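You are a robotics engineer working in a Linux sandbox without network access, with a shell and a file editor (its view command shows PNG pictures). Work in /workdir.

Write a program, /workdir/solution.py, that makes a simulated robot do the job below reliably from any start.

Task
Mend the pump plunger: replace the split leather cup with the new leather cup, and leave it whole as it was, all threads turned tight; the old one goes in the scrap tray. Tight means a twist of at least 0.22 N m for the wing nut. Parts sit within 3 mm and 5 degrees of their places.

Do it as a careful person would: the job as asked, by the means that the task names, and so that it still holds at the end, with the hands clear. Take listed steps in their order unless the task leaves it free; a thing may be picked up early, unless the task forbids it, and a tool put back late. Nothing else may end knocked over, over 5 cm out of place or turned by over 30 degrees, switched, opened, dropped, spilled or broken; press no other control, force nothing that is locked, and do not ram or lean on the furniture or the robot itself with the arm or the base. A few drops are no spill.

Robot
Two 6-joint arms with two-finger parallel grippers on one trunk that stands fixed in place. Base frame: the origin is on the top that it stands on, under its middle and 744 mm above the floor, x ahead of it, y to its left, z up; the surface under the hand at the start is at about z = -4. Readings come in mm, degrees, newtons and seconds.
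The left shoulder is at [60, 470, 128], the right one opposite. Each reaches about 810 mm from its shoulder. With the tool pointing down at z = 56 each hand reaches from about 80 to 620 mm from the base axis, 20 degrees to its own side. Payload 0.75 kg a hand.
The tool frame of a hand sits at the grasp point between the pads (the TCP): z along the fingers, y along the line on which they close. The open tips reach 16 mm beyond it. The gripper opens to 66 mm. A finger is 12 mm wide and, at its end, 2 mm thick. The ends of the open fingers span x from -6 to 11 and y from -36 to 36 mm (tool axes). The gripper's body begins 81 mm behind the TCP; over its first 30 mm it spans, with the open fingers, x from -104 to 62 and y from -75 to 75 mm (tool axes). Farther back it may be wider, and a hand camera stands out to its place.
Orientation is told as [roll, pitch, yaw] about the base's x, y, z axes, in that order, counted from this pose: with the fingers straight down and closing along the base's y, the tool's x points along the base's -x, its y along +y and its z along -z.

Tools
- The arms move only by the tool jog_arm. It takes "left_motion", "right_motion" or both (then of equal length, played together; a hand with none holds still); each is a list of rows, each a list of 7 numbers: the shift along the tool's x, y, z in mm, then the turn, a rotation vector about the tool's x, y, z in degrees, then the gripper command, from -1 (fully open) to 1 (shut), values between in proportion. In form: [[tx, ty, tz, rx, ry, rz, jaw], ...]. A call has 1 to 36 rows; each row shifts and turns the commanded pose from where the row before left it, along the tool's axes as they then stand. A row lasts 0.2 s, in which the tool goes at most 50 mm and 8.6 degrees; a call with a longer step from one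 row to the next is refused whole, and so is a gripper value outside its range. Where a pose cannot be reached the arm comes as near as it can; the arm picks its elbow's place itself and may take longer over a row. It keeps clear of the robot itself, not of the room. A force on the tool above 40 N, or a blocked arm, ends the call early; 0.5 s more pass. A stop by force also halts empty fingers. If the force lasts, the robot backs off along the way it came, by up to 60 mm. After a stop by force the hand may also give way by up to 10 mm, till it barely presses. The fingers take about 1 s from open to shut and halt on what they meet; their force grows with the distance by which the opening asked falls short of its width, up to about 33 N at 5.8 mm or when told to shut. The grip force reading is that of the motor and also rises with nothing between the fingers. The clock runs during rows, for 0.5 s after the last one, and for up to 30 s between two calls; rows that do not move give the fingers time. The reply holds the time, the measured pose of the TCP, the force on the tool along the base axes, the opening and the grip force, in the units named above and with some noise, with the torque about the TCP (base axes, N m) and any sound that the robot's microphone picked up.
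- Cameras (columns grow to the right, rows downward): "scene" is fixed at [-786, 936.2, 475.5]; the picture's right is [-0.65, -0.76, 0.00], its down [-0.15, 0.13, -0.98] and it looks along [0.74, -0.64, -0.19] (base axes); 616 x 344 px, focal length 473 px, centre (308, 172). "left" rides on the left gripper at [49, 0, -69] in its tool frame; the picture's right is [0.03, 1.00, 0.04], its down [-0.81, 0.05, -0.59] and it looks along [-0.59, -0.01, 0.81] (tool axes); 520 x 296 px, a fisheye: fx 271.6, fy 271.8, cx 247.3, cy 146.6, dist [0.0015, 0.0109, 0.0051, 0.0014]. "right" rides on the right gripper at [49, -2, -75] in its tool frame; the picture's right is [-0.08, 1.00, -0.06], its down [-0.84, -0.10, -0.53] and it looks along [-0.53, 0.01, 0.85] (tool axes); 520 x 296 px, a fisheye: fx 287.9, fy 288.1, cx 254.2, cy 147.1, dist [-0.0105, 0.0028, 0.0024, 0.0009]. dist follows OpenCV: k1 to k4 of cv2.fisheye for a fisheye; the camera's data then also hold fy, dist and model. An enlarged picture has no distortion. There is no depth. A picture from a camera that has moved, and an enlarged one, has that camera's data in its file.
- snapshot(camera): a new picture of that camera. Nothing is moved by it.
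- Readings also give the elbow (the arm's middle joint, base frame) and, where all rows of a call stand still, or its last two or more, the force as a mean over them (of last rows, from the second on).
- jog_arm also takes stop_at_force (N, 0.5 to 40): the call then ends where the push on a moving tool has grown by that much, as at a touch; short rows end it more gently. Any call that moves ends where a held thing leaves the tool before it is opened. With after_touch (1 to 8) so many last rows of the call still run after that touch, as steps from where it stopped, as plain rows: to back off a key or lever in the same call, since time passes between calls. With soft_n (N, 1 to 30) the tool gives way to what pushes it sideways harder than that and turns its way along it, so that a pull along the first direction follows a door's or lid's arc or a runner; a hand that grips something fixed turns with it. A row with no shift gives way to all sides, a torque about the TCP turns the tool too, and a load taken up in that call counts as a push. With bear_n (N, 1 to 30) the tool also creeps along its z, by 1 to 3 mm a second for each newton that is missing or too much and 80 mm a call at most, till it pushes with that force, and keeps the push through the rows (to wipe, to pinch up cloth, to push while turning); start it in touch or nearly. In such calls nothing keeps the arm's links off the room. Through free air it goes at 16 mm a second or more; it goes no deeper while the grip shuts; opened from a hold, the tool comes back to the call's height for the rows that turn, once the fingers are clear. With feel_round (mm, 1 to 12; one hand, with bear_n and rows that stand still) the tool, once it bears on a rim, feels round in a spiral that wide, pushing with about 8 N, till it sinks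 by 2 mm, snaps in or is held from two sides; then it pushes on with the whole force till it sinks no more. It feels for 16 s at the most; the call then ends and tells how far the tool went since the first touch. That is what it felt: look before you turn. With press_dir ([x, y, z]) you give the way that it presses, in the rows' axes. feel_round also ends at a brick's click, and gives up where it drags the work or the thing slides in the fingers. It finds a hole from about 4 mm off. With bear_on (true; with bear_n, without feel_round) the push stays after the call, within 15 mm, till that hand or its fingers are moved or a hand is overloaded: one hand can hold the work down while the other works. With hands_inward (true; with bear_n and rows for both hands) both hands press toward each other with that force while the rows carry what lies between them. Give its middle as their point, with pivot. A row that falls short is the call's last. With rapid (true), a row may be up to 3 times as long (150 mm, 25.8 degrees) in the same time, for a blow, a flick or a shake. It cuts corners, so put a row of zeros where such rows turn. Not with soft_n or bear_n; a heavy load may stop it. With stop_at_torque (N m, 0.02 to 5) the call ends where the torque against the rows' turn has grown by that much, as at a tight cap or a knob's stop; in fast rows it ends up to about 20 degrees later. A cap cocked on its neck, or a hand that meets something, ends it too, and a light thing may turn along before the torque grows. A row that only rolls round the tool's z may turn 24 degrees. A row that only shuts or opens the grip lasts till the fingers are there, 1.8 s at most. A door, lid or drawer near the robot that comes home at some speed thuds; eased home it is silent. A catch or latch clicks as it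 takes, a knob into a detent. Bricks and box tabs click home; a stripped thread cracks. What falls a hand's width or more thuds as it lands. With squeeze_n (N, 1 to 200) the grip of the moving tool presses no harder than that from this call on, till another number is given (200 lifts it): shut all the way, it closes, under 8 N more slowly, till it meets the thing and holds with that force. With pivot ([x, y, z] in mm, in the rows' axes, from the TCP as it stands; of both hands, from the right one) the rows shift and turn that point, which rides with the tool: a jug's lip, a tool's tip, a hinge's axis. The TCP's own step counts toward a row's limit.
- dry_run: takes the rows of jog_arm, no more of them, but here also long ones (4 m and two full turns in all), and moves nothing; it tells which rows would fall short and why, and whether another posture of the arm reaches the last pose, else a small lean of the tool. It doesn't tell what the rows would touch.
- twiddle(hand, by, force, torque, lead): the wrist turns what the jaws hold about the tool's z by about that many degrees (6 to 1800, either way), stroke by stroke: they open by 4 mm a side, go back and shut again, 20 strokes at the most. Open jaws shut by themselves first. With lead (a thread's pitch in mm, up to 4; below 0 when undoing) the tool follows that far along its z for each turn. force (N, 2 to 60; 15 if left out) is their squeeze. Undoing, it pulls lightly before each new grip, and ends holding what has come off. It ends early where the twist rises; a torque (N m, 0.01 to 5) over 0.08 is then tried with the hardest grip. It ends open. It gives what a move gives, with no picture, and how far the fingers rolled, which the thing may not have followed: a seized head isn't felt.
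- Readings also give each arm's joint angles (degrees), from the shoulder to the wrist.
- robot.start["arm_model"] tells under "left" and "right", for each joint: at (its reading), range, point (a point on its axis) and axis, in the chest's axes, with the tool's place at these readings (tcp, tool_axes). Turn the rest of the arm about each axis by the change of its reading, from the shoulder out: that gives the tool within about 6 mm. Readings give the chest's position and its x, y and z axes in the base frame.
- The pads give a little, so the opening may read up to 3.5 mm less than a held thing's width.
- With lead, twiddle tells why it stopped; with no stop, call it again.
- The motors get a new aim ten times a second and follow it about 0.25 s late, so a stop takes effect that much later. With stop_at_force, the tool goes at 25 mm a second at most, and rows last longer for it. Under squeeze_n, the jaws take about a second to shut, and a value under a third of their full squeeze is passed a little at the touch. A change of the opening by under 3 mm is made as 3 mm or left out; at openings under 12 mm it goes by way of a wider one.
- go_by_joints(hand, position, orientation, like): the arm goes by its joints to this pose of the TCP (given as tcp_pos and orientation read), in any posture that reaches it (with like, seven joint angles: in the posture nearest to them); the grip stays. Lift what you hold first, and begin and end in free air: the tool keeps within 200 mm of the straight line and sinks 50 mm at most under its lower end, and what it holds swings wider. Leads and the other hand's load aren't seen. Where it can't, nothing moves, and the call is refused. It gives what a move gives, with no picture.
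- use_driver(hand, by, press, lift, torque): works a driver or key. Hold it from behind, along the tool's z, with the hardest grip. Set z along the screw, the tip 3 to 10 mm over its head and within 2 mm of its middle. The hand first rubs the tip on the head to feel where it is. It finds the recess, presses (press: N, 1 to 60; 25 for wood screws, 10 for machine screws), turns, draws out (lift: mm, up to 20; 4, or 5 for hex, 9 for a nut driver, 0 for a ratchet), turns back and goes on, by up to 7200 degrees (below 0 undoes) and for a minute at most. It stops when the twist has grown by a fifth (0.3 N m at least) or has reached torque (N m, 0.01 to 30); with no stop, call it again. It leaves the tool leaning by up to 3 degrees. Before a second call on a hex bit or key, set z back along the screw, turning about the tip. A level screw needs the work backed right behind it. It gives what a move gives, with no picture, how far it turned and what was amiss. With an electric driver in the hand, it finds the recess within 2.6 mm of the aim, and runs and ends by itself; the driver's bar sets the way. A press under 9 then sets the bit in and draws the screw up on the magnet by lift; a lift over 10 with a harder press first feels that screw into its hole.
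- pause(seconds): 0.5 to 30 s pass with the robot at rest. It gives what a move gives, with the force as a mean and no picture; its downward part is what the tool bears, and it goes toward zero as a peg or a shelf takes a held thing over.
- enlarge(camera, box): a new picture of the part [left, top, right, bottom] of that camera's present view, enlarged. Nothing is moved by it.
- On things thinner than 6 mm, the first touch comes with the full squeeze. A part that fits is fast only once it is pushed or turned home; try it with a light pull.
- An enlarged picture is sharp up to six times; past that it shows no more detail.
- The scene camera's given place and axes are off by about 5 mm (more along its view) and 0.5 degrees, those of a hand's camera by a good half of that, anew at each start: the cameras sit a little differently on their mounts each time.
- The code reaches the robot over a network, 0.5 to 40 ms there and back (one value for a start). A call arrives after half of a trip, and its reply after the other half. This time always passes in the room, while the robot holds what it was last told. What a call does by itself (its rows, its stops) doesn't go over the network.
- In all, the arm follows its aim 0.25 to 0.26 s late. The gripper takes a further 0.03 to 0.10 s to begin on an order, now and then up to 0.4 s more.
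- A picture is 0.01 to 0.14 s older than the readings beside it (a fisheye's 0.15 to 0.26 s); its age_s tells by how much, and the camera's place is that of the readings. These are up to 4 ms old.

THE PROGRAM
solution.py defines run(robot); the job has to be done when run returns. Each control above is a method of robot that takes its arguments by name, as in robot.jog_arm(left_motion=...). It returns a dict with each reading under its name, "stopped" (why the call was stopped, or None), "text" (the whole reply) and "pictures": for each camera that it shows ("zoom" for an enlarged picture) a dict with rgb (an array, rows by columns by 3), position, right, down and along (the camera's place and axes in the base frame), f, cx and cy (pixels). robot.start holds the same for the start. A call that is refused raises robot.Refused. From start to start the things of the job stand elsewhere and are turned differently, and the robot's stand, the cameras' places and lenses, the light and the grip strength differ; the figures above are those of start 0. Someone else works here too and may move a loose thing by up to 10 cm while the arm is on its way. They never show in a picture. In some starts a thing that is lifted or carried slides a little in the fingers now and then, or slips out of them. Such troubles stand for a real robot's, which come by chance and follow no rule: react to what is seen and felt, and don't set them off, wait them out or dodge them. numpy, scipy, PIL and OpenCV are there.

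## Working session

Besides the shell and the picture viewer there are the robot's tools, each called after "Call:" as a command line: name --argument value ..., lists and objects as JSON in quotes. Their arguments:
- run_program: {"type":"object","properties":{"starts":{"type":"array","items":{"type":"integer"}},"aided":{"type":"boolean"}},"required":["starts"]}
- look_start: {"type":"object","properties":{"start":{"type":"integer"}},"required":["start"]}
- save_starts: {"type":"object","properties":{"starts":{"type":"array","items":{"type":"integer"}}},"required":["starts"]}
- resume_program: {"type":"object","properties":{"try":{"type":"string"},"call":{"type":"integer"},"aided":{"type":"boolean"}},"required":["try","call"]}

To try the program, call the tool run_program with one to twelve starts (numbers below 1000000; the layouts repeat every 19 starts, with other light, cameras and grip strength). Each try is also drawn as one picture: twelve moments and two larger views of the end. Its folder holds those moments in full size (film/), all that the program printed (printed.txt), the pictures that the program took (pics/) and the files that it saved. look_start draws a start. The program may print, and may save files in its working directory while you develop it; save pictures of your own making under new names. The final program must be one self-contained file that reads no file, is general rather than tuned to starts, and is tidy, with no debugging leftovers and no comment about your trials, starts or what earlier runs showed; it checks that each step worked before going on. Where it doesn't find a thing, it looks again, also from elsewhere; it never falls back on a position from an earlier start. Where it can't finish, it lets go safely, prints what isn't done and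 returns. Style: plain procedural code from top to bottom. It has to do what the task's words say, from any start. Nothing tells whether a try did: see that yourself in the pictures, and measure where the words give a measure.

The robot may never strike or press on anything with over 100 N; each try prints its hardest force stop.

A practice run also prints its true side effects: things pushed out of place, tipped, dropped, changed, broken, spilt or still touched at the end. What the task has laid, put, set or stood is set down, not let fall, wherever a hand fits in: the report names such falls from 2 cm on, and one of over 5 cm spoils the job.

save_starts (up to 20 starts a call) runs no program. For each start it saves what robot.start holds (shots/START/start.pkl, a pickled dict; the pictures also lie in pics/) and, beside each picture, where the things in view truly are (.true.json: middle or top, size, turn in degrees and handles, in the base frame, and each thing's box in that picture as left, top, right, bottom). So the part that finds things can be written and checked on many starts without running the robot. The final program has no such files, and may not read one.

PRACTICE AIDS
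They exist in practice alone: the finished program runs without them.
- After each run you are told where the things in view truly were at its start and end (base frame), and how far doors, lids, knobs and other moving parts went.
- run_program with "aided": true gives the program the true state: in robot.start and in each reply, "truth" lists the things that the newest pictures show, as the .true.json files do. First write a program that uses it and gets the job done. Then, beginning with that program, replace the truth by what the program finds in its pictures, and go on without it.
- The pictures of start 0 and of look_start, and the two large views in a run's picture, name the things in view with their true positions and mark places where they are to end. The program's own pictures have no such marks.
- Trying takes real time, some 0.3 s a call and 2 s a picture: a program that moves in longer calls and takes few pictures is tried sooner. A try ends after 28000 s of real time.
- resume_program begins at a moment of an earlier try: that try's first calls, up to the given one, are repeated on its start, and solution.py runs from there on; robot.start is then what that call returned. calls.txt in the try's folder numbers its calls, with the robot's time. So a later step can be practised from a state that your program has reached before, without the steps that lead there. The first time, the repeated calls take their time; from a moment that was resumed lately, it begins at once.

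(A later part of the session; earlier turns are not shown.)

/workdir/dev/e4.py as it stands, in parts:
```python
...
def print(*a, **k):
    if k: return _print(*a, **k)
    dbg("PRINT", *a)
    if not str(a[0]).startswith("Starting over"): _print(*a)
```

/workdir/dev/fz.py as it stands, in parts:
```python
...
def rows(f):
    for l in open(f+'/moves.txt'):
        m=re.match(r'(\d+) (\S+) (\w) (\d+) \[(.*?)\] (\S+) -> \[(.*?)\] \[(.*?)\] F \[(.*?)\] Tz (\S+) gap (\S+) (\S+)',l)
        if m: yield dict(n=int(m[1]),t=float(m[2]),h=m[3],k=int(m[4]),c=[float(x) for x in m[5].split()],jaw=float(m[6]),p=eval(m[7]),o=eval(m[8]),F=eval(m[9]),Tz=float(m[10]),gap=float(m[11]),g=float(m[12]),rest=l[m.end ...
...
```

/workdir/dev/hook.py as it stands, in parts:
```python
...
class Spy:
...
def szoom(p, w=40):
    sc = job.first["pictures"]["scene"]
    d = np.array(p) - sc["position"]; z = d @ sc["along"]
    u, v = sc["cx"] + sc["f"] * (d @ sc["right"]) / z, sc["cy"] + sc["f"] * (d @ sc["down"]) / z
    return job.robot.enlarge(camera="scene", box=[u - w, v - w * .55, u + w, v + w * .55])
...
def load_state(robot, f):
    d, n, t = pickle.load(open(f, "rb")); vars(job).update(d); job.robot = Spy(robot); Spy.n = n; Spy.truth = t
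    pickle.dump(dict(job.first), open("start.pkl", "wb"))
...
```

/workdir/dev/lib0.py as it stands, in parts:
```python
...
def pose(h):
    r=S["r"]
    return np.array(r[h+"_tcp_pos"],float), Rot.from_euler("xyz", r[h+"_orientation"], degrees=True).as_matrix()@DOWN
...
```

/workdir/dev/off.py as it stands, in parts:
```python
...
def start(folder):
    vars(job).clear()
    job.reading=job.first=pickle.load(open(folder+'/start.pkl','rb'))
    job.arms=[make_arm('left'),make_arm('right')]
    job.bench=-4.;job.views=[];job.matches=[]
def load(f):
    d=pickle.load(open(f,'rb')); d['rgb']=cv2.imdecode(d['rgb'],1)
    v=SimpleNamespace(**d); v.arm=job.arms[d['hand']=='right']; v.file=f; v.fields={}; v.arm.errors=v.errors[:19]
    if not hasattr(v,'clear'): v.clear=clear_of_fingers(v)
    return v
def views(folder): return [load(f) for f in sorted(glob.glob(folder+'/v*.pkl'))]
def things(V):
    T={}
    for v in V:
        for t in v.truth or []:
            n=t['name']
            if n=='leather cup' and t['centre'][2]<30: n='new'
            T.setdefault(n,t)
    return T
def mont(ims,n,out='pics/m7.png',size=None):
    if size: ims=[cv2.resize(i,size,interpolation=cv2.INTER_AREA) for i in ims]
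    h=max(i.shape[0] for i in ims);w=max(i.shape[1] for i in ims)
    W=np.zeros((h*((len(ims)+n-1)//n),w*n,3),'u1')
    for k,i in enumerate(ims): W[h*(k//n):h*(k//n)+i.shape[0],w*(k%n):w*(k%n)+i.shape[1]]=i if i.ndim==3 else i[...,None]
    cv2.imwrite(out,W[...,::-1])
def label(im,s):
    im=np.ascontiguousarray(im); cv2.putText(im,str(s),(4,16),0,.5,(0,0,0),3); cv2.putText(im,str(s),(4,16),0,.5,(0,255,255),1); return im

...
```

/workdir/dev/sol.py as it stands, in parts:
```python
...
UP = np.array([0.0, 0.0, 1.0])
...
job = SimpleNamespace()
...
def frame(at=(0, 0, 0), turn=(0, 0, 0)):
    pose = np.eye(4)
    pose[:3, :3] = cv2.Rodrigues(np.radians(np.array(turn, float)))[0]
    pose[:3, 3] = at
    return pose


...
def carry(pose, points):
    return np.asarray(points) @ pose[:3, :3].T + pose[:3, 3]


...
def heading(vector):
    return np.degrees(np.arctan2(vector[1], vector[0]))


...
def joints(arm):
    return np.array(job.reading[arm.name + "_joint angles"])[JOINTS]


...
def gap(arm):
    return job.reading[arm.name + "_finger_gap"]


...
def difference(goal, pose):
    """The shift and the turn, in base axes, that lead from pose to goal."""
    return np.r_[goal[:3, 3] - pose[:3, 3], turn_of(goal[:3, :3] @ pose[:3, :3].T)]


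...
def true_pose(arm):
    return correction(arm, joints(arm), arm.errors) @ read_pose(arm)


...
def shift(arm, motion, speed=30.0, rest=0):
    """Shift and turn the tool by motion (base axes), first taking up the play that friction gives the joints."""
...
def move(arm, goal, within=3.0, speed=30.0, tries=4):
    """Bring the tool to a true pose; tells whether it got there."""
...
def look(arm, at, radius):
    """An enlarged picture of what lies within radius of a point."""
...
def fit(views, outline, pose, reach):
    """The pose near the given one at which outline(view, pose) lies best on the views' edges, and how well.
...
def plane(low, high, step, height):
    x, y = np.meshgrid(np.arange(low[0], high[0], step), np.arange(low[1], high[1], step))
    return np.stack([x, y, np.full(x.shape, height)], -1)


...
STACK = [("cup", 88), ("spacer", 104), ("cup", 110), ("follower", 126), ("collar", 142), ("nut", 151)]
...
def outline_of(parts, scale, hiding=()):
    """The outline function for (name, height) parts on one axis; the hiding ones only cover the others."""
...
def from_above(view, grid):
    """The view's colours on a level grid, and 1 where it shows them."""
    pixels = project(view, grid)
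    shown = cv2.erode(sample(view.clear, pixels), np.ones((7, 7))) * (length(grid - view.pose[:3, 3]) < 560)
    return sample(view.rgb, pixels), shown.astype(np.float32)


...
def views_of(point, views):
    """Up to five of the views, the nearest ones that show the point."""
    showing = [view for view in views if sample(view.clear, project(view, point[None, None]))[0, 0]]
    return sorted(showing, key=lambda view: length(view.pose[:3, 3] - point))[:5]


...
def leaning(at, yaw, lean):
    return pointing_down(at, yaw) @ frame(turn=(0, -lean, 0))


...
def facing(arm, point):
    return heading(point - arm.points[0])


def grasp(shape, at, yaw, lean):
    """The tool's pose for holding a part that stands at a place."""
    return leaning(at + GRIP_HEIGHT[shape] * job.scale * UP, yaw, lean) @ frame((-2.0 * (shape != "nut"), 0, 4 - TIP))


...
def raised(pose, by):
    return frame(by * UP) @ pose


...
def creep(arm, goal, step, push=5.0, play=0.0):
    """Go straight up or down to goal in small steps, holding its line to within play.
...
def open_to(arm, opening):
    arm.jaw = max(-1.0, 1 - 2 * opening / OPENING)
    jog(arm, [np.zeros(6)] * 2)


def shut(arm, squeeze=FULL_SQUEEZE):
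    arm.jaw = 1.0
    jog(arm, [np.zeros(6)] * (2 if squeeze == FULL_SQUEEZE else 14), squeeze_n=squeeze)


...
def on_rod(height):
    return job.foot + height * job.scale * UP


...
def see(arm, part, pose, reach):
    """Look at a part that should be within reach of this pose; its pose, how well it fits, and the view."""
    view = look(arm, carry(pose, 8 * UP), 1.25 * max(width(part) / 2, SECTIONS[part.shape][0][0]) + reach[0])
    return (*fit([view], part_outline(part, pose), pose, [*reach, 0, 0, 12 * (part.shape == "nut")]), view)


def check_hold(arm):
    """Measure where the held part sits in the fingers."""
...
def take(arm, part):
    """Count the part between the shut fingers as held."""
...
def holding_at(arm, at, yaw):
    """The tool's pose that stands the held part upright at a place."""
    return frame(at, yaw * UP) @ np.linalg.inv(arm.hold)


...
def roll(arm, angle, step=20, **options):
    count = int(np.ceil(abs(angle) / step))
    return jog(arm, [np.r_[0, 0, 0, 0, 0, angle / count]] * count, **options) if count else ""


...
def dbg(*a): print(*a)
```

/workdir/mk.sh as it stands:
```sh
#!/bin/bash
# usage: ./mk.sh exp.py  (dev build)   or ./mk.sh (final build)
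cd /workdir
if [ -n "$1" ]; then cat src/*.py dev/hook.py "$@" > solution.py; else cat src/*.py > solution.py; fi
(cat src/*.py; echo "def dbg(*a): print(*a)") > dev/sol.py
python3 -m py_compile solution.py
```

```bash
cd /workdir && cat dev/e5.py; cat dev/fz.py; sed -n '296,304p' runs/021_start46/calls.txt | cut -c1-200; grep -E "^(29[6-9]|30[0-4]) " runs/021_start46/moves.txt | cut -c1-220
```

```text
def stage(name): pass
def watch(arm): pass
def run(robot):
    load_state(robot, "/workdir/runs/015_start43/state_near1056.pkl")
    arm = job.arms[1]; nut = job.parts[-1]
    h0 = heading(nut.pose[:3, 0])
    def steps(n, lim):
        out = []
        for k in range(n):
            stopped = jog(arm, [np.r_[0, 0, 0, 0, 0, .75]] * 4)
            out.append("%.2f" % (job.reading["right_torque"][2]))
            if k % 3 == 2:
                nut.pose = nut.pose @ frame(turn=-5 * UP); see_nut(arm, nut)
                out.append("[%.0f n%.0f]" % (wrap(h0 - heading(true_pose(arm)[:3, 1]), 180) + 90, wrap(h0 - heading(nut.pose[:3, 0]))))
            if stopped or "heard" in job.reading["text"] or job.reading["right_torque"][2] > lim: print(stopped); break
        print(" ".join(out))

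    steps(24, 2)
    open_to(arm, 66); see_nut(arm, nut)
    move(arm, raised(true_pose(arm), 25), 5)
    goal = wing_grasp(arm, nut, -10) @ frame(turn=(0, 0, -55))
    move(arm, raised(goal, 25)); open_to(arm, 26)
    see_nut(arm, nut)
    creep(arm, goal, 4)
    steps(12, 2.5)
import re,sys
def rows(f):
    for l in open(f+'/moves.txt'):
        m=re.match(r'(\d+) (\S+) (\w) (\d+) \[(.*?)\] (\S+) -> \[(.*?)\] \[(.*?)\] F \[(.*?)\] Tz (\S+) gap (\S+) (\S+)',l)
        if m: yield dict(n=int(m[1]),t=float(m[2]),h=m[3],k=int(m[4]),c=[float(x) for x in m[5].split()],jaw=float(m[6]),p=eval(m[7]),o=eval(m[8]),F=eval(m[9]),Tz=float(m[10]),gap=float(m[11]),g=float(m[12]),rest=l[m.end():].strip())
if __name__=='__main__':
    R=list(rows(sys.argv[1]))
    for a in sys.argv[2:]:
        lo,hi=map(int,a.split('-'))
        print(a,' '.join('%.1f/%.1f/%.0f'%(r['c'][2],q['p'][2]-r['p'][2],r['F'][2]) for q,r in zip(R,R[1:]) if lo<=r['n']<=hi))
296 400.5 s jog_arm
297 401.2 s jog_arm
298 402.0 s jog_arm
299 402.7 s jog_arm
300 403.8 s jog_arm
301 403.8 s enlarge
302 404.9 s jog_arm
303 405.6 s jog_arm
304 406.4 s jog_arm
296 400.5 l 1 [-0.2  0.6  1.7 -0.   0.  -0.1] -0.3 -> [274.9, 26.2, 143.1] [-2.8, 0.2, -65.5] F [2.2, -5.2, 3.9] Tz -0.02 gap 42.5 0.1
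297 401.2 l 1 [ 0.1  0.6  2.  -0.   0.  -0.1] -0.3 -> [275.9, 26.1, 142.3] [-2.8, 0.1, -65.3] F [-0.4, -2.0, 1.7] Tz -0.04 gap 42.5 0.1
298 402.0 l 1 [ 0.5 -0.   1.2 -0.   0.1 -0.1] -0.3 -> [275.9, 26.6, 141.9] [-2.8, 0.2, -65.2] F [2.4, -5.9, 4.0] Tz -0.01 gap 42.5 0.1
299 402.7 l 1 [ 0.1 -0.2  1.  -0.   0.  -0. ] -0.3 -> [275.6, 27.7, 139.2] [-2.8, 0.4, -65.2] F [3.4, -7.8, 4.0] Tz -0.05 gap 42.5 0.0
300 403.8 l 2 [0. 0. 0. 0. 0. 0.] 1.0 -> [275.6, 27.5, 138.2] [-2.7, 0.4, -65.2] F [5.8, -11.8, 8.6] Tz -0.02 gap 30.6 32.9
302 404.9 l 2 [-1.8 -0.4 -9.2 -0.  -0.5  0. ] 1.0 -> [275.5, 27.1, 143.1] [-2.8, 0.4, -65.2] F [-0.6, -0.8, -0.5] Tz 0.02 gap 30.6 33.2
303 405.6 l 1 [ 0.4 -0.3 -6.1 -0.  -0.1 -0. ] 1.0 -> [275.6, 27.2, 146.0] [-2.8, 0.4, -65.3] F [-3.9, 7.8, -6.8] Tz -0.01 gap 30.6 33.1
304 406.4 l 1 [ 0.4 -0.3 -5.7 -0.  -0.1 -0. ] 1.0 -> [275.2, 27.7, 148.7] [-2.8, 0.7, -65.3] F [-2.9, 5.5, -7.6] Tz 0.03 gap 30.6 32.9
```

```bash
cd /workdir && for d in runs/021_*; do awk -v d=${d##*start} '/take_off/{name=$4; s=$NF; n=0; line=d" "name" "s":"; on=1; next} on&&/creep/{n++; g=$0; sub(/.*\] /,"",g); match($0,/\] -?[0-9.]+ \[[^]]*\]$/); t=substr($0,RSTART+2); gsub(/[][,]/,"",t); split(t,a," "); line=line" | "a[1]" F"a[4]; if(n==4){print line; on=0}}' $d/dbg.txt; done
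```

```text
38 collar -1.5: | 3.6 F-4.9 | 7.6 F-5.5 | 0.3 F-4.2 | 4.5 F-5.6
38 follower -0.3: | 2.8 F-4.2 | 3.4 F-7.4 | 4.8 F-5.7 | 4.0 F-6.9
38 upper -0.8: | 5.2 F-5.1 | 2.7 F-5.5 | 3.9 F-6.0 | 0.6 F-4.4
38 spacer -0.9: | 3.5 F-6.2 | 3.8 F-6.8 | 1.8 F-5.5 | 3.2 F-8.4
38 lower -1.2: | 1.8 F-4.6 | 4.6 F-4.8 | 3.2 F-8.0 | 5.4 F-4.1
40 collar 0.1: | 1.1 F-5.5 | 6.3 F-5.6 | 3.1 F-6.3 | 2.4 F-3.3
40 follower -0.4: | 2.1 F-2.7 | 2.3 F-7.7 | 5.8 F-6.6 | 0.8 F-8.5
40 upper 0.5: | 3.2 F-5.4 | 2.3 F-2.4 | 5.1 F-6.2 | 7.5 F-0.8
44 collar 0.1: | 3.5 F-6.1 | 5.4 F-1.4 | 0.8 F-6.7 | 6.3 F-7.3
44 follower -0.1: | 6.3 F-6.4 | 4.9 F-1.2 | 1.7 F-7.3 | 4.2 F-6.1
44 follower -0.2: | 2.5 F-5.8 | 3.1 F-6.6 | 1.7 F-5.1 | 2.6 F-6.9
44 upper -0.6: | 3.6 F-4.9 | 4.4 F-6.3 | 2.7 F-5.6 | 2.7 F-6.8
45 collar -0.8: | 3.9 F-7.5 | 5.8 F-7.6 | 5.1 F-7.5 | 11.8 F-8.0
45 follower -0.1: | 1.7 F-8.3 | 7.3 F-9.3 | 3.7 F-8.9 | 6.2 F-8.8
45 upper -0.2: | 6.1 F-6.4 | 4.9 F-7.1 | 3.9 F-7.1 | 5.4 F-7.4
46 collar 0.0: | 3.0 F-5.9 | 7.8 F-5.9 | 6.2 F-6.7 | 2.4 F-7.5
46 follower -1.5: | 4.9 F-0.5 | 2.9 F-6.8 | 2.7 F-7.6 | 4.9 F-7.4
47 collar -0.7: | 3.7 F-4.1 | 3.8 F-4.1 | 2.8 F-6.8 | 4.9 F-6.6
47 follower 0.5: | 2.0 F-6.2 | 1.9 F-7.6 | 5.3 F-5.6 | 3.0 F-8.0
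47 upper -0.1: | 0.9 F-6.0 | 4.3 F-6.4 | 3.1 F-6.9 | 5.5 F-7.1
48 collar -0.1: | 0.9 F-4.9 | 4.1 F-4.5 | 2.1 F-7.1 | 5.8 F-3.5
48 follower 0.0: | 3.0 F-2.8 | 4.7 F-6.0 | 2.4 F-7.7 | 3.6 F-6.0
48 upper -1.1: | 2.1 F-5.5 | 3.0 F-6.4 | 2.6 F-6.6 | 4.1 F-6.8
48 spacer -4.9: | 5.3 F-6.5 | 1.2 F-7.5 | 3.2 F-8.9 | 6.4 F-4.9
48 lower -0.8: | 3.6 F-5.0 | 1.0 F-7.1 | 5.4 F-6.3 | 5.0 F-7.0
49 collar 0.3: | 3.0 F-5.2 | 1.2 F-6.4 | 6.0 F-6.9 | 5.4 F-6.1
49 follower 0.1: | 3.9 F-6.1 | 2.4 F-7.8 | 2.0 F-7.6 | 5.4 F-8.3
49 upper 0.3: | 1.6 F-4.9 | 3.6 F-4.3 | 4.3 F-7.5 | 5.3 F-7.0
49 spacer 0.1: | 1.6 F-7.6 | 4.7 F-8.9 | 3.2 F-9.6 | 5.3 F-9.6
49 lower -0.6: | 2.6 F-4.3 | 4.1 F-7.3 | 5.4 F-7.1 | 5.7 F-6.9
```

```bash
cd /workdir && tar czf bak/src_021.tgz src dev/*.py && cat > dev/e6.py <<'E'
def stage(name): pass
def zs(): return [(t["name"][:8], t["centre"], t["tilt"]) for t in Spy.truth if t["name"] in ("leather cup", "brass follower") and abs(t["centre"][0]-286)+abs(t["centre"][1]-231) > 5]
def run(robot):
    load_state(robot, "/workdir/runs/021_start46/state_mishap326.pkl")
    job.reading = robot.start
    arm = job.arms[0]; part = arm.held; arm.held = None; part.pose = frame(on_rod(part.seat)); arm.jaw = -0.29
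    yaw = facing(arm, job.foot)
    creep(arm, raised(grasp(part.shape, part.pose[:3, 3], yaw, 0), 1), 2)
    shut(arm)
    take(arm, part)
    creep(arm, holding_at(arm, on_rod(part.seat) + 15 * UP, yaw), 5, 15, play=0.4)
    check_hold(arm)
    print(zs())
E
./mk.sh dev/e6.py
```

```text
(no output)
```

Call:
resume_program --try "021_start46" --call 299 --aided true

```text
start 46: the program ran to its end; ended at 411 s after 12 calls; force stops 0; side effects: pl follower is still touched; picture: runs/022_start46/film.png
truly, at the start (base frame, mm): leather cup middle [286.0, 231.0, 2.0], turned -9.0 degrees; leather cup middle [276.0, 25.0, 105.0], turned -88.0 degrees; brass follower middle [276.0, 25.0, 120.0], turned -88.0 degrees; steel collar middle [276.0, 25.0, 132.0], turned -88.0 degrees; wing nut middle [276.0, 25.0, 147.0], turned 128.0 degrees; split leather cup middle [276.0, 25.0, 84.0], turned -88.0 degrees; scrap top [253.0, -235.0, -1.0], turned -106.0 degrees; scrap tray middle [253.0, -235.0, 9.0], turned -106.0 degrees; plunger leaflet middle [556.0, 55.0, 127.0], turned -80.0 degrees
truly, at the end (base frame, mm): leather cup middle [286.0, 231.0, 2.0], turned -9.0 degrees; brass spacer middle [276.0, 25.0, 100.0], turned -88.0 degrees; leather cup middle [276.0, 26.0, 120.0], turned -88.0 degrees; brass follower middle [276.0, 26.0, 135.0], turned -88.0 degrees; steel collar middle [144.0, 152.0, -1.0], turned -53.0 degrees; wing nut middle [230.0, 165.0, 6.0], turned 166.0 degrees; split leather cup middle [276.0, 25.0, 85.0], turned -88.0 degrees; scrap top [253.0, -235.0, -1.0], turned -106.0 degrees; plunger leaflet middle [556.0, 55.0, 127.0], turned -80.0 degrees; scrap tray middle [253.0, -235.0, 9.0], turned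 -106.0 degrees
[('leather ', [276.0, 26.0, 120.0], 0), ('brass fo', [276.0, 26.0, 135.0], 0)]
```

```bash
cd /workdir && cat > dev/e6.py <<'E'
def stage(name): pass
def zs(): return [(t["name"][:2], t["centre"], t["yaw"], t["tilt"]) for t in Spy.truth if t["name"] in ("leather cup", "brass follower") and abs(t["centre"][0]-286)+abs(t["centre"][1]-231) > 5]
def run(robot):
    load_state(robot, "/workdir/runs/021_start46/state_mishap326.pkl")
    job.reading = robot.start
    arm = job.arms[0]; part = arm.held
    def show(s): look(arm, true_pose(arm)[:3, 3], 60); print(s, zs(), job.reading["left_wrist_force"], job.reading["left_torque"][2])
    creep(arm, raised(true_pose(arm), -30), 4, 10); show("down")
    for k in range(3):
        roll(arm, 10, 2); show("roll")
    creep(arm, raised(true_pose(arm), 15), 4, 15); show("up")
E
./mk.sh dev/e6.py
```

```text
(no output)
```

Call:
resume_program --try "021_start46" --call 321 --aided true

```text
start 46: the program ran to its end; ended at 436 s after 19 calls; force stops 0; side effects: pl follower is still touched; picture: runs/023_start46/film.png
truly, at the start (base frame, mm): leather cup middle [286.0, 231.0, 2.0], turned -9.0 degrees; leather cup middle [276.0, 25.0, 105.0], turned -88.0 degrees; brass follower middle [276.0, 25.0, 120.0], turned -88.0 degrees; steel collar middle [276.0, 25.0, 132.0], turned -88.0 degrees; wing nut middle [276.0, 25.0, 147.0], turned 128.0 degrees; split leather cup middle [276.0, 25.0, 84.0], turned -88.0 degrees; scrap top [253.0, -235.0, -1.0], turned -106.0 degrees; scrap tray middle [253.0, -235.0, 9.0], turned -106.0 degrees; plunger leaflet middle [556.0, 55.0, 127.0], turned -80.0 degrees
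truly, at the end (base frame, mm): leather cup middle [286.0, 231.0, 2.0], turned -9.0 degrees; brass spacer middle [276.0, 25.0, 100.0], turned -88.0 degrees; leather cup middle [172.0, 233.0, 17.0], turned -128.0 degrees; brass follower middle [172.0, 233.0, 32.0], turned -128.0 degrees; steel collar middle [144.0, 152.0, -1.0], turned -53.0 degrees; wing nut middle [230.0, 165.0, 6.0], turned 166.0 degrees; split leather cup middle [276.0, 26.0, 85.0], turned -88.0 degrees; scrap top [253.0, -235.0, -1.0], turned -106.0 degrees; scrap tray middle [253.0, -235.0, 9.0], turned -106.0 degrees; plunger leaflet middle [556.0, 55.0, 127.0], turned -80.0 degrees
down [('le', [172.0, 234.0, 2.0], -98.0, 0), ('br', [172.0, 234.0, 17.0], -98.0, 0)] [1.7, 1.6, 17.0] 0.01
roll [('le', [172.0, 234.0, 2.0], -108.0, 0), ('br', [172.0, 234.0, 17.0], -108.0, 0)] [1.3, -1.6, 10.7] 0.01
roll [('le', [172.0, 233.0, 2.0], -118.0, 0), ('br', [172.0, 233.0, 17.0], -118.0, 0)] [-1.2, -2.6, 14.0] 0.06
roll [('le', [172.0, 233.0, 2.0], -128.0, 0), ('br', [172.0, 233.0, 17.0], -128.0, 0)] [1.7, -5.6, 14.1] 0.07
up [('le', [172.0, 233.0, 17.0], -128.0, 0), ('br', [172.0, 233.0, 32.0], -128.0, 0)] [-0.6, -0.5, -9.8] -0.08
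```

```bash
cd /workdir && cat > dev/e6.py <<'E'
def stage(name): pass
def zs(): return [(t["name"][:2], t["centre"], t["yaw"], t["tilt"]) for t in Spy.truth if t["name"] in ("leather cup", "brass follower") and abs(t["centre"][0]-286)+abs(t["centre"][1]-231) > 5]
def run(robot):
    load_state(robot, "/workdir/runs/021_start46/state_mishap326.pkl")
    job.reading = robot.start
    arm = job.arms[0]; part = arm.held
    def show(s): look(arm, true_pose(arm)[:3, 3], 60); print(s, zs(), job.reading["left_wrist_force"][2])
    creep(arm, raised(true_pose(arm), -30), 4, 4)
    p0 = true_pose(arm)
    arm.held = None; open_to(arm, 66)
    job.robot.pause(seconds=10)
    shut(arm); creep(arm, raised(true_pose(arm), 12), 4, 15); show("regrip")
    creep(arm, p0, 4, 4); open_to(arm, 66)
    creep(arm, raised(p0, -20), 4, 4); shut(arm); p1 = true_pose(arm)
    creep(arm, raised(p1, 12), 4, 15); show("cup up")
    creep(arm, p1, 4, 4); open_to(arm, 66)
    creep(arm, p0, 4, 15)
    shut(arm); creep(arm, raised(true_pose(arm), 12), 4, 15); show("again")
    job.reading = job.robot.jog_arm(left_motion=[[0,0,-60,0,0,0,1],[0,0,0,0,0,0,1],[0,0,55,0,0,0,1],[0,0,0,0,0,0,1]]*3, rapid=True); show("shake")
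E
./mk.sh dev/e6.py
```

```text
(no output)
```

Call:
resume_program --try "021_start46" --call 321 --aided true

```text
start 46: the program ran to its end; ended at 478 s after 52 calls; force stops 0; side effects: pl follower is still touched; picture: runs/024_start46/film.png
truly, at the start (base frame, mm): leather cup middle [286.0, 231.0, 2.0], turned -9.0 degrees; leather cup middle [276.0, 25.0, 105.0], turned -88.0 degrees; brass follower middle [276.0, 25.0, 120.0], turned -88.0 degrees; steel collar middle [276.0, 25.0, 132.0], turned -88.0 degrees; wing nut middle [276.0, 25.0, 147.0], turned 128.0 degrees; split leather cup middle [276.0, 25.0, 84.0], turned -88.0 degrees; scrap top [253.0, -235.0, -1.0], turned -106.0 degrees; scrap tray middle [253.0, -235.0, 9.0], turned -106.0 degrees; plunger leaflet middle [556.0, 55.0, 127.0], turned -80.0 degrees
truly, at the end (base frame, mm): leather cup middle [286.0, 231.0, 2.0], turned -9.0 degrees; brass spacer middle [276.0, 25.0, 100.0], turned -88.0 degrees; leather cup middle [178.0, 232.0, 41.0], turned -98.0 degrees; brass follower middle [177.0, 232.0, 56.0], turned -98.0 degrees; steel collar middle [144.0, 152.0, -1.0], turned -53.0 degrees; wing nut middle [230.0, 165.0, 6.0], turned 166.0 degrees; split leather cup middle [276.0, 26.0, 85.0], turned -88.0 degrees; scrap top [253.0, -235.0, -1.0], turned -106.0 degrees; scrap tray middle [253.0, -235.0, 9.0], turned -106.0 degrees; plunger leaflet middle [556.0, 55.0, 127.0], turned -80.0 degrees
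regrip [('le', [172.0, 235.0, 15.0], -98.0, 0), ('br', [172.0, 235.0, 30.0], -98.0, 0)] -7.8
cup up [('le', [171.0, 237.0, 15.0], -98.0, 0), ('br', [171.0, 237.0, 30.0], -98.0, 0)] -9.2
again [('le', [173.0, 239.0, 14.0], -98.0, 0), ('br', [173.0, 238.0, 29.0], -98.0, 0)] -8.9
shake [('le', [178.0, 232.0, 41.0], -98.0, 2), ('br', [177.0, 232.0, 56.0], -98.0, 2)] 4.6
```

```bash
cd /workdir
cat > dev/e6.py <<'E'
def stage(name): pass
def zs(): return [(t["name"][:2], t["centre"], t["tilt"]) for t in Spy.truth if t["name"] in ("leather cup", "brass follower") and abs(t["centre"][0]-286)+abs(t["centre"][1]-231) > 5]
def run(robot):
    load_state(robot, "/workdir/runs/021_start46/state_mishap326.pkl")
    job.reading = robot.start
    arm, helper = job.arms; part = arm.held; arm.held = None; part.pose = frame(on_rod(part.seat)); arm.jaw = -0.29
    cup = job.parts[3]
    def show(s): look(helper, true_pose(helper)[:3, 3], 60); print(s, zs(), job.reading["left_wrist_force"][2], job.reading["right_wrist_force"][2], gap(helper))
    yaw = facing(arm, job.foot)
    shut(arm); take(arm, part)
    creep(arm, holding_at(arm, on_rod(150), yaw), 5, 15, play=0.4)
    goal = leaning(on_rod(142), facing(helper, job.foot), 90) @ frame((-3, 0, -12))
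    print(helper.limits.tolist())
    move(helper, raised(goal @ frame((0, 0, -90)), 60), 6); move(helper, goal @ frame((0, 0, -45)), 2)
    pose, score, view = see(helper, cup, frame(on_rod(134)), [6, 6, 6])
    print(joints(helper), pose[:3, 3] - on_rod(134), score)
    goal[:3, 3] += pose[:3, 3] - on_rod(134)
    move(helper, goal, 1.5, 8); show("at")
    szoom(on_rod(150), 90)
    shut(helper, 15); show("shut")
    for k in range(8):
        shift(arm, np.r_[0, 0, 3, 0, 0, 0]); show("pull")
E
./mk.sh dev/e6.py
```

```text
(no output)
```

Call:
resume_program --try "021_start46" --call 299 --aided true

```text
start 46: the program ran to its end; ended at 438 s after 43 calls; force stops 0; side effects: pl follower is still touched; picture: runs/025_start46/film.png
truly, at the start (base frame, mm): leather cup middle [286.0, 231.0, 2.0], turned -9.0 degrees; leather cup middle [276.0, 25.0, 105.0], turned -88.0 degrees; brass follower middle [276.0, 25.0, 120.0], turned -88.0 degrees; steel collar middle [276.0, 25.0, 132.0], turned -88.0 degrees; wing nut middle [276.0, 25.0, 147.0], turned 128.0 degrees; split leather cup middle [276.0, 25.0, 84.0], turned -88.0 degrees; scrap top [253.0, -235.0, -1.0], turned -106.0 degrees; scrap tray middle [253.0, -235.0, 9.0], turned -106.0 degrees; plunger leaflet middle [556.0, 55.0, 127.0], turned -80.0 degrees
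truly, at the end (base frame, mm): leather cup middle [286.0, 231.0, 2.0], turned -9.0 degrees; brass spacer middle [276.0, 25.0, 100.0], turned -88.0 degrees; leather cup middle [276.0, 25.0, 105.0], turned -89.0 degrees; brass follower middle [275.0, 26.0, 167.0], turned -88.0 degrees; steel collar middle [144.0, 152.0, -1.0], turned -53.0 degrees; wing nut middle [230.0, 165.0, 6.0], turned 166.0 degrees; split leather cup middle [276.0, 25.0, 85.0], turned -88.0 degrees; scrap top [253.0, -235.0, -1.0], turned -106.0 degrees; plunger leaflet middle [556.0, 55.0, 127.0], turned -80.0 degrees; scrap tray middle [253.0, -235.0, 9.0], turned -106.0 degrees
[[-175.0, 175.0], [-104.0, 70.0], [2.0, 178.0], [-175.0, 175.0], [-105.0, 126.0], [-175.0, 175.0]]
[ 67.3  16.7 136.6   0.3 -65.9  -0.5] [1.06 1.03 2.35] 0.63392327154581
at [('le', [277.0, 26.0, 129.0], 0), ('br', [277.0, 26.0, 144.0], 0)] -4.5 -1.3 65.9
shut [('le', [276.0, 25.0, 105.0], 0), ('br', [276.0, 26.0, 144.0], 0)] -6.6 0.9 45.7
pull [('le', [276.0, 25.0, 105.0], 0), ('br', [276.0, 26.0, 146.0], 0)] -10.9 0.5 45.7
pull [('le', [276.0, 25.0, 105.0], 0), ('br', [276.0, 26.0, 148.0], 0)] -12.0 -0.6 45.7
pull [('le', [276.0, 25.0, 105.0], 0), ('br', [275.0, 26.0, 151.0], 0)] -13.5 1.9 45.7
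pull [('le', [276.0, 25.0, 105.0], 0), ('br', [275.0, 26.0, 154.0], 0)] -14.5 3.6 45.7
pull [('le', [276.0, 25.0, 105.0], 0), ('br', [275.0, 26.0, 158.0], 1)] -16.9 5.0 45.7
pull [('le', [276.0, 25.0, 105.0], 0), ('br', [275.0, 26.0, 160.0], 1)] -18.2 5.9 45.4
pull [('le', [276.0, 25.0, 105.0], 0), ('br', [275.0, 26.0, 164.0], 2)] -20.0 8.4 45.4
pull [('le', [276.0, 25.0, 105.0], 0), ('br', [275.0, 26.0, 167.0], 2)] -20.8 10.7 45.4
```

```bash
cd /workdir && ls runs/025_start46/pics | head; cat > /tmp/t.py <<'E'
import sys; sys.path.insert(0,'/workdir/dev')
from off import *
fs=sorted(glob.glob('runs/025_start46/pics/*.png'))[1:5]
mont([cv2.resize(im,None,fx=300/im.shape[0],fy=300/im.shape[0],interpolation=cv2.INTER_AREA)[...,::-1] for im in map(cv2.imread,fs)],2)
E
python3 /tmp/t.py; grep " r " runs/025_start46/moves.txt | cut -c1-170 | tail -6
```

```text
341_zoom.json
341_zoom.png
358_zoom.json
358_zoom.png
364_zoom.json
364_zoom.png
365_zoom.json
365_zoom.png
367_zoom.json
367_zoom.png
344 421.9 r 3 [-3.6 -0.6  0.8  0.2 -0.   0.1] -1.0 -> [245.7, -29.9, 139.8] [-173.9, -87.3, -119.1] F [2.1, 7.7, -8.9] Tz -0.01 gap 65.9 0.1
346 424.3 r 9 [ 9.3 -0.8 49.4  0.1  1.3  0.1] -1.0 -> [266.0, 11.7, 142.6] [179.9, -88.1, -113.4] F [-4.5, -11.0, 3.1] Tz 0.0 gap 65.9 0.0
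347 425.4 r 3 [ 0.3  1.9  0.9 -0.4 -1.  -0.2] -1.0 -> [265.2, 13.7, 140.5] [-178.8, -87.5, -114.4] F [-3.7, -9.7, 5.8] Tz -0.06 gap 65.9 0.1
348 426.8 r 4 [-6.2  0.4 -1.2 -0.1 -0.6 -0.1] -1.0 -> [265.0, 13.8, 140.4] [-178.3, -87.6, -114.9] F [-0.4, -5.0, 1.1] Tz 0.09 gap 65.9 0.0
349 427.9 r 3 [-3.5  0.2 -1.1 -0.1 -0.4 -0.1] -1.0 -> [263.3, 14.1, 141.9] [-173.0, -87.1, -119.8] F [0.4, 1.6, -1.3] Tz -0.05 gap 65.9 0.1
352 432.3 r 14 [0. 0. 0. 0. 0. 0.] 1.0 -> [264.1, 14.0, 142.0] [-173.5, -87.1, -119.4] F [2.3, 0.9, 0.9] Tz 0.07 gap 45.7 13.4
```

View /workdir/pics/m7.png

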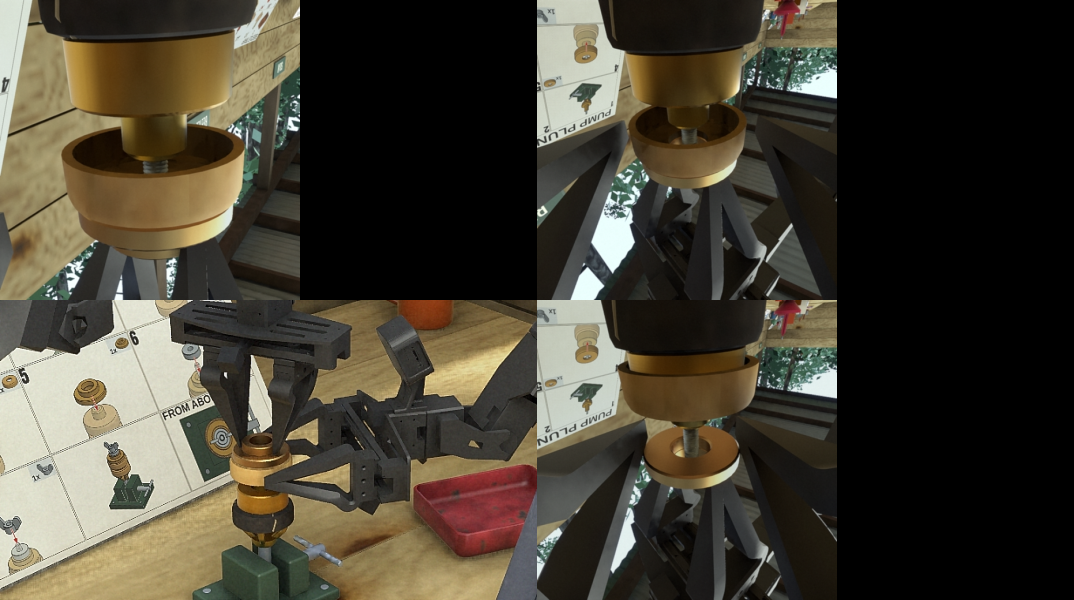

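```bash
cd /workdir && cat > dev/e6.py <<'E'
def stage(name): pass
def zs(): return [t["centre"][2] for t in Spy.truth if t["name"] in ("leather cup", "brass follower") and abs(t["centre"][0]-286)+abs(t["centre"][1]-231) > 5]
def run(robot):
    load_state(robot, "/workdir/runs/021_start46/state_mishap326.pkl")
    job.reading = robot.start
    arm, helper = job.arms; part = arm.held; arm.held = None; part.pose = frame(on_rod(part.seat)); arm.jaw = -0.29
    def show(s): look(arm, true_pose(arm)[:3, 3] - 25 * UP, 50); print(s, zs(), (job.reading["left_wrist_force"] @ true_pose(arm)[:3, :3]).round(), end="; ")
    yaw = facing(arm, job.foot)
    shut(arm); take(arm, part)
    creep(arm, holding_at(arm, on_rod(137), yaw), 3, 15, play=0.4); show("up")
    for k in range(10):
        shift(arm, np.r_[1.5 * true_pose(arm)[:3, 1], 0, 0, 0]); show(k)
        if zs()[0] < 107: break
    move(arm, holding_at(arm, on_rod(137), yaw), 1)
    creep(arm, holding_at(arm, on_rod(120), yaw), 3, 10); show("down")
    open_to(arm, 45); job.robot.pause(seconds=5); shut(arm)
    creep(arm, holding_at(arm, on_rod(134), yaw), 3, 15, play=0.4); show("again")
E
./mk.sh dev/e6.py
```

```text
(no output)
```

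Call:
resume_program --try "021_start46" --call 299 --aided true

```text
start 46: the program ran to its end; ended at 439 s after 51 calls; force stops 0; side effects: pl follower is still touched; picture: runs/026_start46/film.png
truly, at the start (base frame, mm): leather cup middle [286.0, 231.0, 2.0], turned -9.0 degrees; leather cup middle [276.0, 25.0, 105.0], turned -88.0 degrees; brass follower middle [276.0, 25.0, 120.0], turned -88.0 degrees; steel collar middle [276.0, 25.0, 132.0], turned -88.0 degrees; wing nut middle [276.0, 25.0, 147.0], turned 128.0 degrees; split leather cup middle [276.0, 25.0, 84.0], turned -88.0 degrees; scrap top [253.0, -235.0, -1.0], turned -106.0 degrees; scrap tray middle [253.0, -235.0, 9.0], turned -106.0 degrees; plunger leaflet middle [556.0, 55.0, 127.0], turned -80.0 degrees
truly, at the end (base frame, mm): leather cup middle [286.0, 231.0, 2.0], turned -9.0 degrees; brass spacer middle [276.0, 25.0, 100.0], turned -88.0 degrees; leather cup middle [275.0, 25.0, 115.0], turned -89.0 degrees; brass follower middle [275.0, 25.0, 130.0], turned -89.0 degrees; steel collar middle [144.0, 152.0, -1.0], turned -53.0 degrees; wing nut middle [230.0, 165.0, 6.0], turned 166.0 degrees; split leather cup middle [276.0, 25.0, 85.0], turned -88.0 degrees; scrap top [253.0, -235.0, -1.0], turned -106.0 degrees; plunger leaflet middle [556.0, 55.0, 127.0], turned -80.0 degrees; scrap tray middle [253.0, -235.0, 9.0], turned -106.0 degrees
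up [117.0, 132.0] [ 6. -0.  9.]; 0 [118.0, 133.0] [ 3. -1.  6.]; 1 [118.0, 133.0] [ 6. -3.  7.]; 2 [118.0, 133.0] [ 3. -1.  6.]; 3 [118.0, 133.0] [ 6. -3.  6.]; 4 [119.0, 133.0] [ 4. -3.  5.]; 5 [119.0, 134.0] [ 7. -4.  7.]; 6 [120.0, 135.0] [ 5. -2.  6.]; 7 [120.0, 135.0] [ 8. -4.  7.]; 8 [120.0, 135.0] [ 3. -3.  3.]; 9 [120.0, 135.0] [ 4. -6.  5.]; down [105.0, 120.0] [-11.   1. -16.]; again [115.0, 130.0] [15.  1.  6.];
```

```bash
cd /workdir && cat > dev/e6.py <<'E'
def stage(name): pass
def zs(): return [t["centre"] for t in Spy.truth if t["name"] in ("leather cup",) and abs(t["centre"][0]-286)+abs(t["centre"][1]-231) > 5][0]
def run(robot):
    load_state(robot, "/workdir/runs/021_start46/state_mishap326.pkl")
    job.reading = robot.start
    arm, helper = job.arms; part = arm.held; arm.held = None; part.pose = frame(on_rod(part.seat)); arm.jaw = -0.29
    def show(s): look(arm, true_pose(arm)[:3, 3] - 25 * UP, 50); print(s, np.int32(zs()) - [276, 25, 105], np.int32((job.reading["left_wrist_force"] @ true_pose(arm)[:3, :3]).round()), end=";")
    yaw = facing(arm, job.foot)
    shut(arm); take(arm, part)
    creep(arm, holding_at(arm, on_rod(135), yaw), 3, 15, play=0.4); show("up")
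    for k in range(10):
        shift(arm, np.r_[4 * true_pose(arm)[:2, 1], 0.5 * np.clip(on_rod(137)[2] - (true_pose(arm) @ arm.hold)[2, 3], -2, 2), 0, 0, 0]); show(k)
        if zs()[2] < 107: break
E
./mk.sh dev/e6.py
```

```text
(no output)
```

Call:
resume_program --try "021_start46" --call 299 --aided true

```text
start 46: the program ran to its end; ended at 415 s after 27 calls; force stops 0; side effects: pl follower is still touched; picture: runs/027_start46/film.png
truly, at the start (base frame, mm): leather cup middle [286.0, 231.0, 2.0], turned -9.0 degrees; leather cup middle [276.0, 25.0, 105.0], turned -88.0 degrees; brass follower middle [276.0, 25.0, 120.0], turned -88.0 degrees; steel collar middle [276.0, 25.0, 132.0], turned -88.0 degrees; wing nut middle [276.0, 25.0, 147.0], turned 128.0 degrees; split leather cup middle [276.0, 25.0, 84.0], turned -88.0 degrees; scrap top [253.0, -235.0, -1.0], turned -106.0 degrees; scrap tray middle [253.0, -235.0, 9.0], turned -106.0 degrees; plunger leaflet middle [556.0, 55.0, 127.0], turned -80.0 degrees
truly, at the end (base frame, mm): leather cup middle [286.0, 231.0, 2.0], turned -9.0 degrees; brass spacer middle [276.0, 25.0, 100.0], turned -88.0 degrees; leather cup middle [281.0, 26.0, 120.0], turned -94.0 degrees; brass follower middle [282.0, 26.0, 134.0], turned -94.0 degrees; steel collar middle [144.0, 152.0, -1.0], turned -53.0 degrees; wing nut middle [230.0, 165.0, 6.0], turned 166.0 degrees; split leather cup middle [276.0, 25.0, 85.0], turned -88.0 degrees; scrap top [253.0, -235.0, -1.0], turned -106.0 degrees; plunger leaflet middle [556.0, 55.0, 127.0], turned -80.0 degrees; scrap tray middle [253.0, -235.0, 9.0], turned -106.0 degrees
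up [0 0 9] [12  0  6];0 [ 0  0 10] [ 6 -2  5];1 [ 0  1 10] [11 -4  7];2 [ 0  1 12] [13 -6  8];3 [ 0  1 12] [ 5 -8  4];4 [ 1  1 13] [15 -8  2];5 [ 2  1 14] [  9 -11   1];6 [ 5  2 15] [ 10 -12   4];7 [ 5  2 15] [  2 -13  -1];8 [ 5  1 15] [-10 -14 -11];9 [ 5  1 15] [ -3 -17  -2];
```

```bash
cd /workdir && cat > dev/e6.py <<'E'
def stage(name): pass
def zs(): return [int(t["centre"][2]) for t in Spy.truth if t["name"] in ("leather cup", "brass follower") and abs(t["centre"][0]-286)+abs(t["centre"][1]-231) > 5]
def run(robot):
    load_state(robot, "/workdir/runs/021_start46/state_mishap326.pkl")
    job.reading = robot.start
    arm, helper = job.arms; part = arm.held; arm.held = None; part.pose = frame(on_rod(part.seat)); arm.jaw = -0.29
    cup = job.parts[3]
    def show(s): look(helper, true_pose(helper)[:3, 3], 60); print(s, zs(), job.reading["left_wrist_force"][2], job.reading["right_wrist_force"][2], gap(helper), end="; ")
    yaw = facing(arm, job.foot)
    shut(arm); take(arm, part)
    creep(arm, holding_at(arm, on_rod(150), yaw), 5, 15, play=0.4)
    goal = leaning(on_rod(135), facing(helper, job.foot), 90) @ frame((-3, 0, -10))
    move(helper, raised(goal @ frame((0, 0, -90)), 60), 6); move(helper, goal @ frame((0, 0, -45)), 2)
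    pose, score, view = see(helper, cup, frame(on_rod(134)), [6, 6, 6])
    goal[:3, 3] += pose[:3, 3] - on_rod(134)
    move(helper, goal, 1.5, 8); show("at"); print(difference(goal, true_pose(helper)))
    szoom(on_rod(140), 40)
    for g in (60, 56, 53): open_to(helper, g); show(g)
    shut(helper, 12); show("shut")
    szoom(on_rod(140), 40)
    for k in range(8):
        shift(arm, np.r_[0, 0, 3, 0, 0, 0]); show("p")
        if zs()[1] - zs()[0] > 18: break
    szoom(on_rod(140), 40)
E
./mk.sh dev/e6.py
```

```text
(no output)
```

Call:
resume_program --try "021_start46" --call 299 --aided true

```text
start 46: the program ran to its end; ended at 433 s after 33 calls; force stops 0; side effects: pl cup1 is still touched; pl follower is still touched; picture: runs/028_start46/film.png
truly, at the start (base frame, mm): leather cup middle [286.0, 231.0, 2.0], turned -9.0 degrees; leather cup middle [276.0, 25.0, 105.0], turned -88.0 degrees; brass follower middle [276.0, 25.0, 120.0], turned -88.0 degrees; steel collar middle [276.0, 25.0, 132.0], turned -88.0 degrees; wing nut middle [276.0, 25.0, 147.0], turned 128.0 degrees; split leather cup middle [276.0, 25.0, 84.0], turned -88.0 degrees; scrap top [253.0, -235.0, -1.0], turned -106.0 degrees; scrap tray middle [253.0, -235.0, 9.0], turned -106.0 degrees; plunger leaflet middle [556.0, 55.0, 127.0], turned -80.0 degrees
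truly, at the end (base frame, mm): leather cup middle [286.0, 231.0, 2.0], turned -9.0 degrees; brass spacer middle [276.0, 25.0, 100.0], turned -88.0 degrees; leather cup middle [276.0, 26.0, 105.0], turned -88.0 degrees; brass follower middle [276.0, 26.0, 145.0], turned -89.0 degrees; steel collar middle [144.0, 152.0, -1.0], turned -53.0 degrees; wing nut middle [230.0, 165.0, 6.0], turned 166.0 degrees; split leather cup middle [276.0, 25.0, 85.0], turned -88.0 degrees; scrap top [253.0, -235.0, -1.0], turned -106.0 degrees; scrap tray middle [253.0, -235.0, 9.0], turned -106.0 degrees; plunger leaflet middle [556.0, 55.0, 127.0], turned -80.0 degrees
at [128, 143] -1.9 3.7 65.9; [ 0.98  0.52 -0.45  0.34 -0.07 -0.07]
60 [128, 143] -2.6 4.0 60.1; 56 [105, 143] -3.0 3.2 56.2; 53 [105, 143] -2.9 3.2 52.9; shut [105, 145] -1.3 5.2 18.4; p [105, 145] -7.0 6.1 18.4;
```

```bash
cd /workdir
cat > dev/t20.py <<'E'
from off import *
import re
shapes=dict(collar=4,follower=3,upper=2,spacer=1)
R={}
for f in sorted(glob.glob('runs/021_*')+glob.glob('runs/015_*')):
    start(f); L=[l for l in open(f+'/dbg.txt') if 'creep' not in l]
    for i,l in enumerate(L):
        m=re.match(r'\[\d+ \d+\] take_off (\w+)',l)
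        if not m or m[1] not in shapes or ' hold ' not in L[i+2]: continue
        k=shapes[m[1]]; out=[]
        for l2 in L[i+1:i+3]:
            v=load(f+'/v%04d.pkl'%int(l2[1:].split()[0])); job.scale=v.scale
            p=frame(v.at-8*UP,(heading(v.tool[:3,1])-90)*UP)
            p,s=fit([v],outline_of([(STACK[k][0],0)],v.scale),p,[8,2.5,9])
            rod=[('rod',(v.bench-p[2,3])/v.scale+30)]
            o=outline_of([(STACK[k-1][0],30+STACK[k-1][1]-STACK[k][1])],v.scale,[(STACK[k][0],30)]+rod)
            q=raised(p,-30*v.scale)
            out.append('%.2f'%fit([v],o,q,[1.5,1.5,1.5])[1])
        R.setdefault(m[1],[]).append(f[-2:]+':'+'/'.join(out)); n=len(o(v,q))
for k,x in R.items(): print(k,*x)
E
OMP_NUM_THREADS=1 python3 dev/t20.py
```

```text
collar 38:0.70/0.06 39:0.72/0.21 40:0.64/0.07 41:0.73/0.03 42:0.75/0.11 43:0.73/0.16 45:0.72/0.15 38:0.70/0.06 40:0.65/0.06 44:0.75/0.11 45:0.75/0.13 46:0.58/0.12 47:0.68/0.16 48:0.77/0.12 49:0.71/0.07
follower 38:0.71/0.25 39:0.62/0.27 40:0.61/0.19 41:0.59/0.21 42:0.69/0.25 43:0.70/0.24 45:0.59/0.28 38:0.70/0.27 40:0.61/0.20 44:0.63/0.19 45:0.59/0.31 46:0.58/0.56 47:0.55/0.24 48:0.70/0.23 49:0.66/0.21
upper 38:0.00/0.48 39:0.00/0.54 40:0.00/0.52 41:0.00/0.52 42:0.00/0.46 43:0.00/0.48 45:0.00/0.48 38:0.00/0.49 40:0.00/0.53 44:0.00/0.49 45:0.00/0.50 47:0.00/0.52 48:0.00/0.48 49:0.00/0.53
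spacer 39:0.60/0.21 41:0.56/0.17 42:0.48/0.13 43:0.74/0.14 45:0.62/0.17 38:0.66/0.14 48:0.51/0.12 49:0.55/0.17
```

```bash
cd /workdir && cat > dev/slips.py <<'E'
import sys,glob,numpy as np
from fz import rows
for f in sorted(x for a in sys.argv[1:] for x in glob.glob('/workdir/runs/%s*'%a)):
    try: R=list(rows(f))
    except Exception: continue
    for i,r in enumerate(R):
        if 'left the tool' in r['rest']:
            j=i
            while R[j-1]['jaw']==1 and R[j-1]['h']==r['h']: j-=1
            d=np.array(r['p'])-R[j]['p']; d0=np.array(R[i-1]['p'])-R[j]['p']
            print(f[14:],r['n'],'gap',R[j]['gap'],'z0',R[j]['p'][2],'dt %.1f'%(r['t']-R[j]['t']),'before',d0.round(),'after',d.round(),r['rest'][:17],r['rest'][105:150])
E
python3 dev/slips.py 01 02
```

```text
015_start38 228 gap 42.0 z0 171.0 dt 25.3 before [ -94. -249. -154.] after [ -94. -249. -156.] stopped in row 1  
015_start38 422 gap 45.8 z0 117.5 dt 11.0 before [ 1. -0. 58.] after [ 0. -0. 63.] stopped in row 1  
015_start39 987 gap 2.6 z0 180.5 dt 1.6 before [0. 0. 0.] after [2. 0. 0.] stopped in row 5  
015_start44 172 gap 41.4 z0 178.6 dt 7.9 before [-1. -1.  9.] after [ 0.  1. 17.] stopped in row 1  
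015_start45 793 gap 32.0 z0 23.5 dt 2.3 before [0. 0. 0.] after [ 1. -1. 24.] stopped in row 6  
019_start42 1054 gap 42.4 z0 175.2 dt 11.4 before [ 0.  0. -0.] after [-1.  2. -3.] stopped in row 4  
020_start43 1078 gap 42.7 z0 173.3 dt 22.2 before [-1.  0.  0.] after [-8.  2.  1.] stopped in row 4  
021_start38 1058 gap 42.0 z0 19.4 dt 6.7 before [ -4.   8. 206.] after [ -6.   9. 208.] stopped in row 7  
021_start44 324 gap 32.3 z0 146.3 dt 4.2 before [ 0. -0. 17.] after [ 0. -0. 17.] stopped in row 1  
021_start48 293 gap 31.3 z0 137.7 dt 17.8 before [-128.  195.   87.] after [-135.  200.  -67.] stopped in row 10 
```

```bash
cd /workdir && cat > dev/t21.py <<'E'
from off import *
ims=[]
for n in (38,45,47,49):
    f='runs/021_start%d'%n; start(f)
    d,_,_=pickle.load(open(f+'/state_survey.pkl','rb')); vars(job).update(d)
    T=things([load(x) for x in sorted(glob.glob(f+'/v*.pkl'))[:18]]); vars(job).update(pickle.load(open(f+'/state_survey.pkl','rb'))[0])
    t=T['scrap tray']; print(n,t['centre'],t['size'],t['yaw'],t['foot_top_z'],job.tray[:3,3],heading(job.tray[:3,0]))
    c=np.array(t['centre']); g=carry(frame((c[0],c[1],0),t['yaw']*UP),plane((-90,-90),(90,90),.6,t['foot_top_z'][1]))
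    for v in views_of(c,job.views[:14])[:1]: ims.append(label(from_above(v,g)[0],n))
mont(ims,4)
E
python3 dev/t21.py; ls runs/*/calhi.pkl | wc -l; cat dev/cases.py
```

```text
38 [156.0, -165.0, 8.0] [123.0, 103.0, 24.0] -71.0 [-4.0, 20.0] [ 174.   -159.     -3.82] 18.0
45 [250.0, -158.0, 11.0] [125.0, 116.0, 27.0] -89.0 [-2.0, 24.0] [ 264.   -159.     -1.41] 0.0
47 [158.0, -166.0, 2.0] [132.0, 112.0, 25.0] -54.0 [-10.0, 15.0] [ 165.   -171.     -8.96] 126.0
49 [313.0, -134.0, 7.0] [138.0, 114.0, 25.0] -60.0 [-6.0, 20.0] [ 306.   -135.     -5.25] 119.99999999999999
15
from off import *
import re
SH={'wing nut':'nut','collar':'collar','follower':'follower','upper cup':'cup','lower cup':'cup','new cup':'cup','spacer':'spacer'}
SEAT={'collar':142,'follower':126,'upper cup':110,'spacer':104,'lower cup':88}
def cases(folders):
    C=[]
    for f in folders:
        start(f); last=None; onrod=False
        for l in open(f+'/dbg.txt'):
            m=re.match(r'\[(\d+) \d+\] (take_off|hold|laid|seen|pick_up) (wing nut|collar|follower|upper cup|lower cup|new cup|spacer)?',l)
            if not m: continue
            last=m[3] or last
            if m[2]=='pick_up': continue
            v=load(f+'/v%04d.pkl'%int(m[1]))
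            rod=m[2]=='take_off' or onrod; onrod=m[2]=='take_off'
            C.append(SimpleNamespace(v=v,name=last,shape=SH[last],kind=m[2],rod=rod,pose=frame(v.at-8*UP,(heading(v.tool[:3,1])-90)*UP)))
    return C
```

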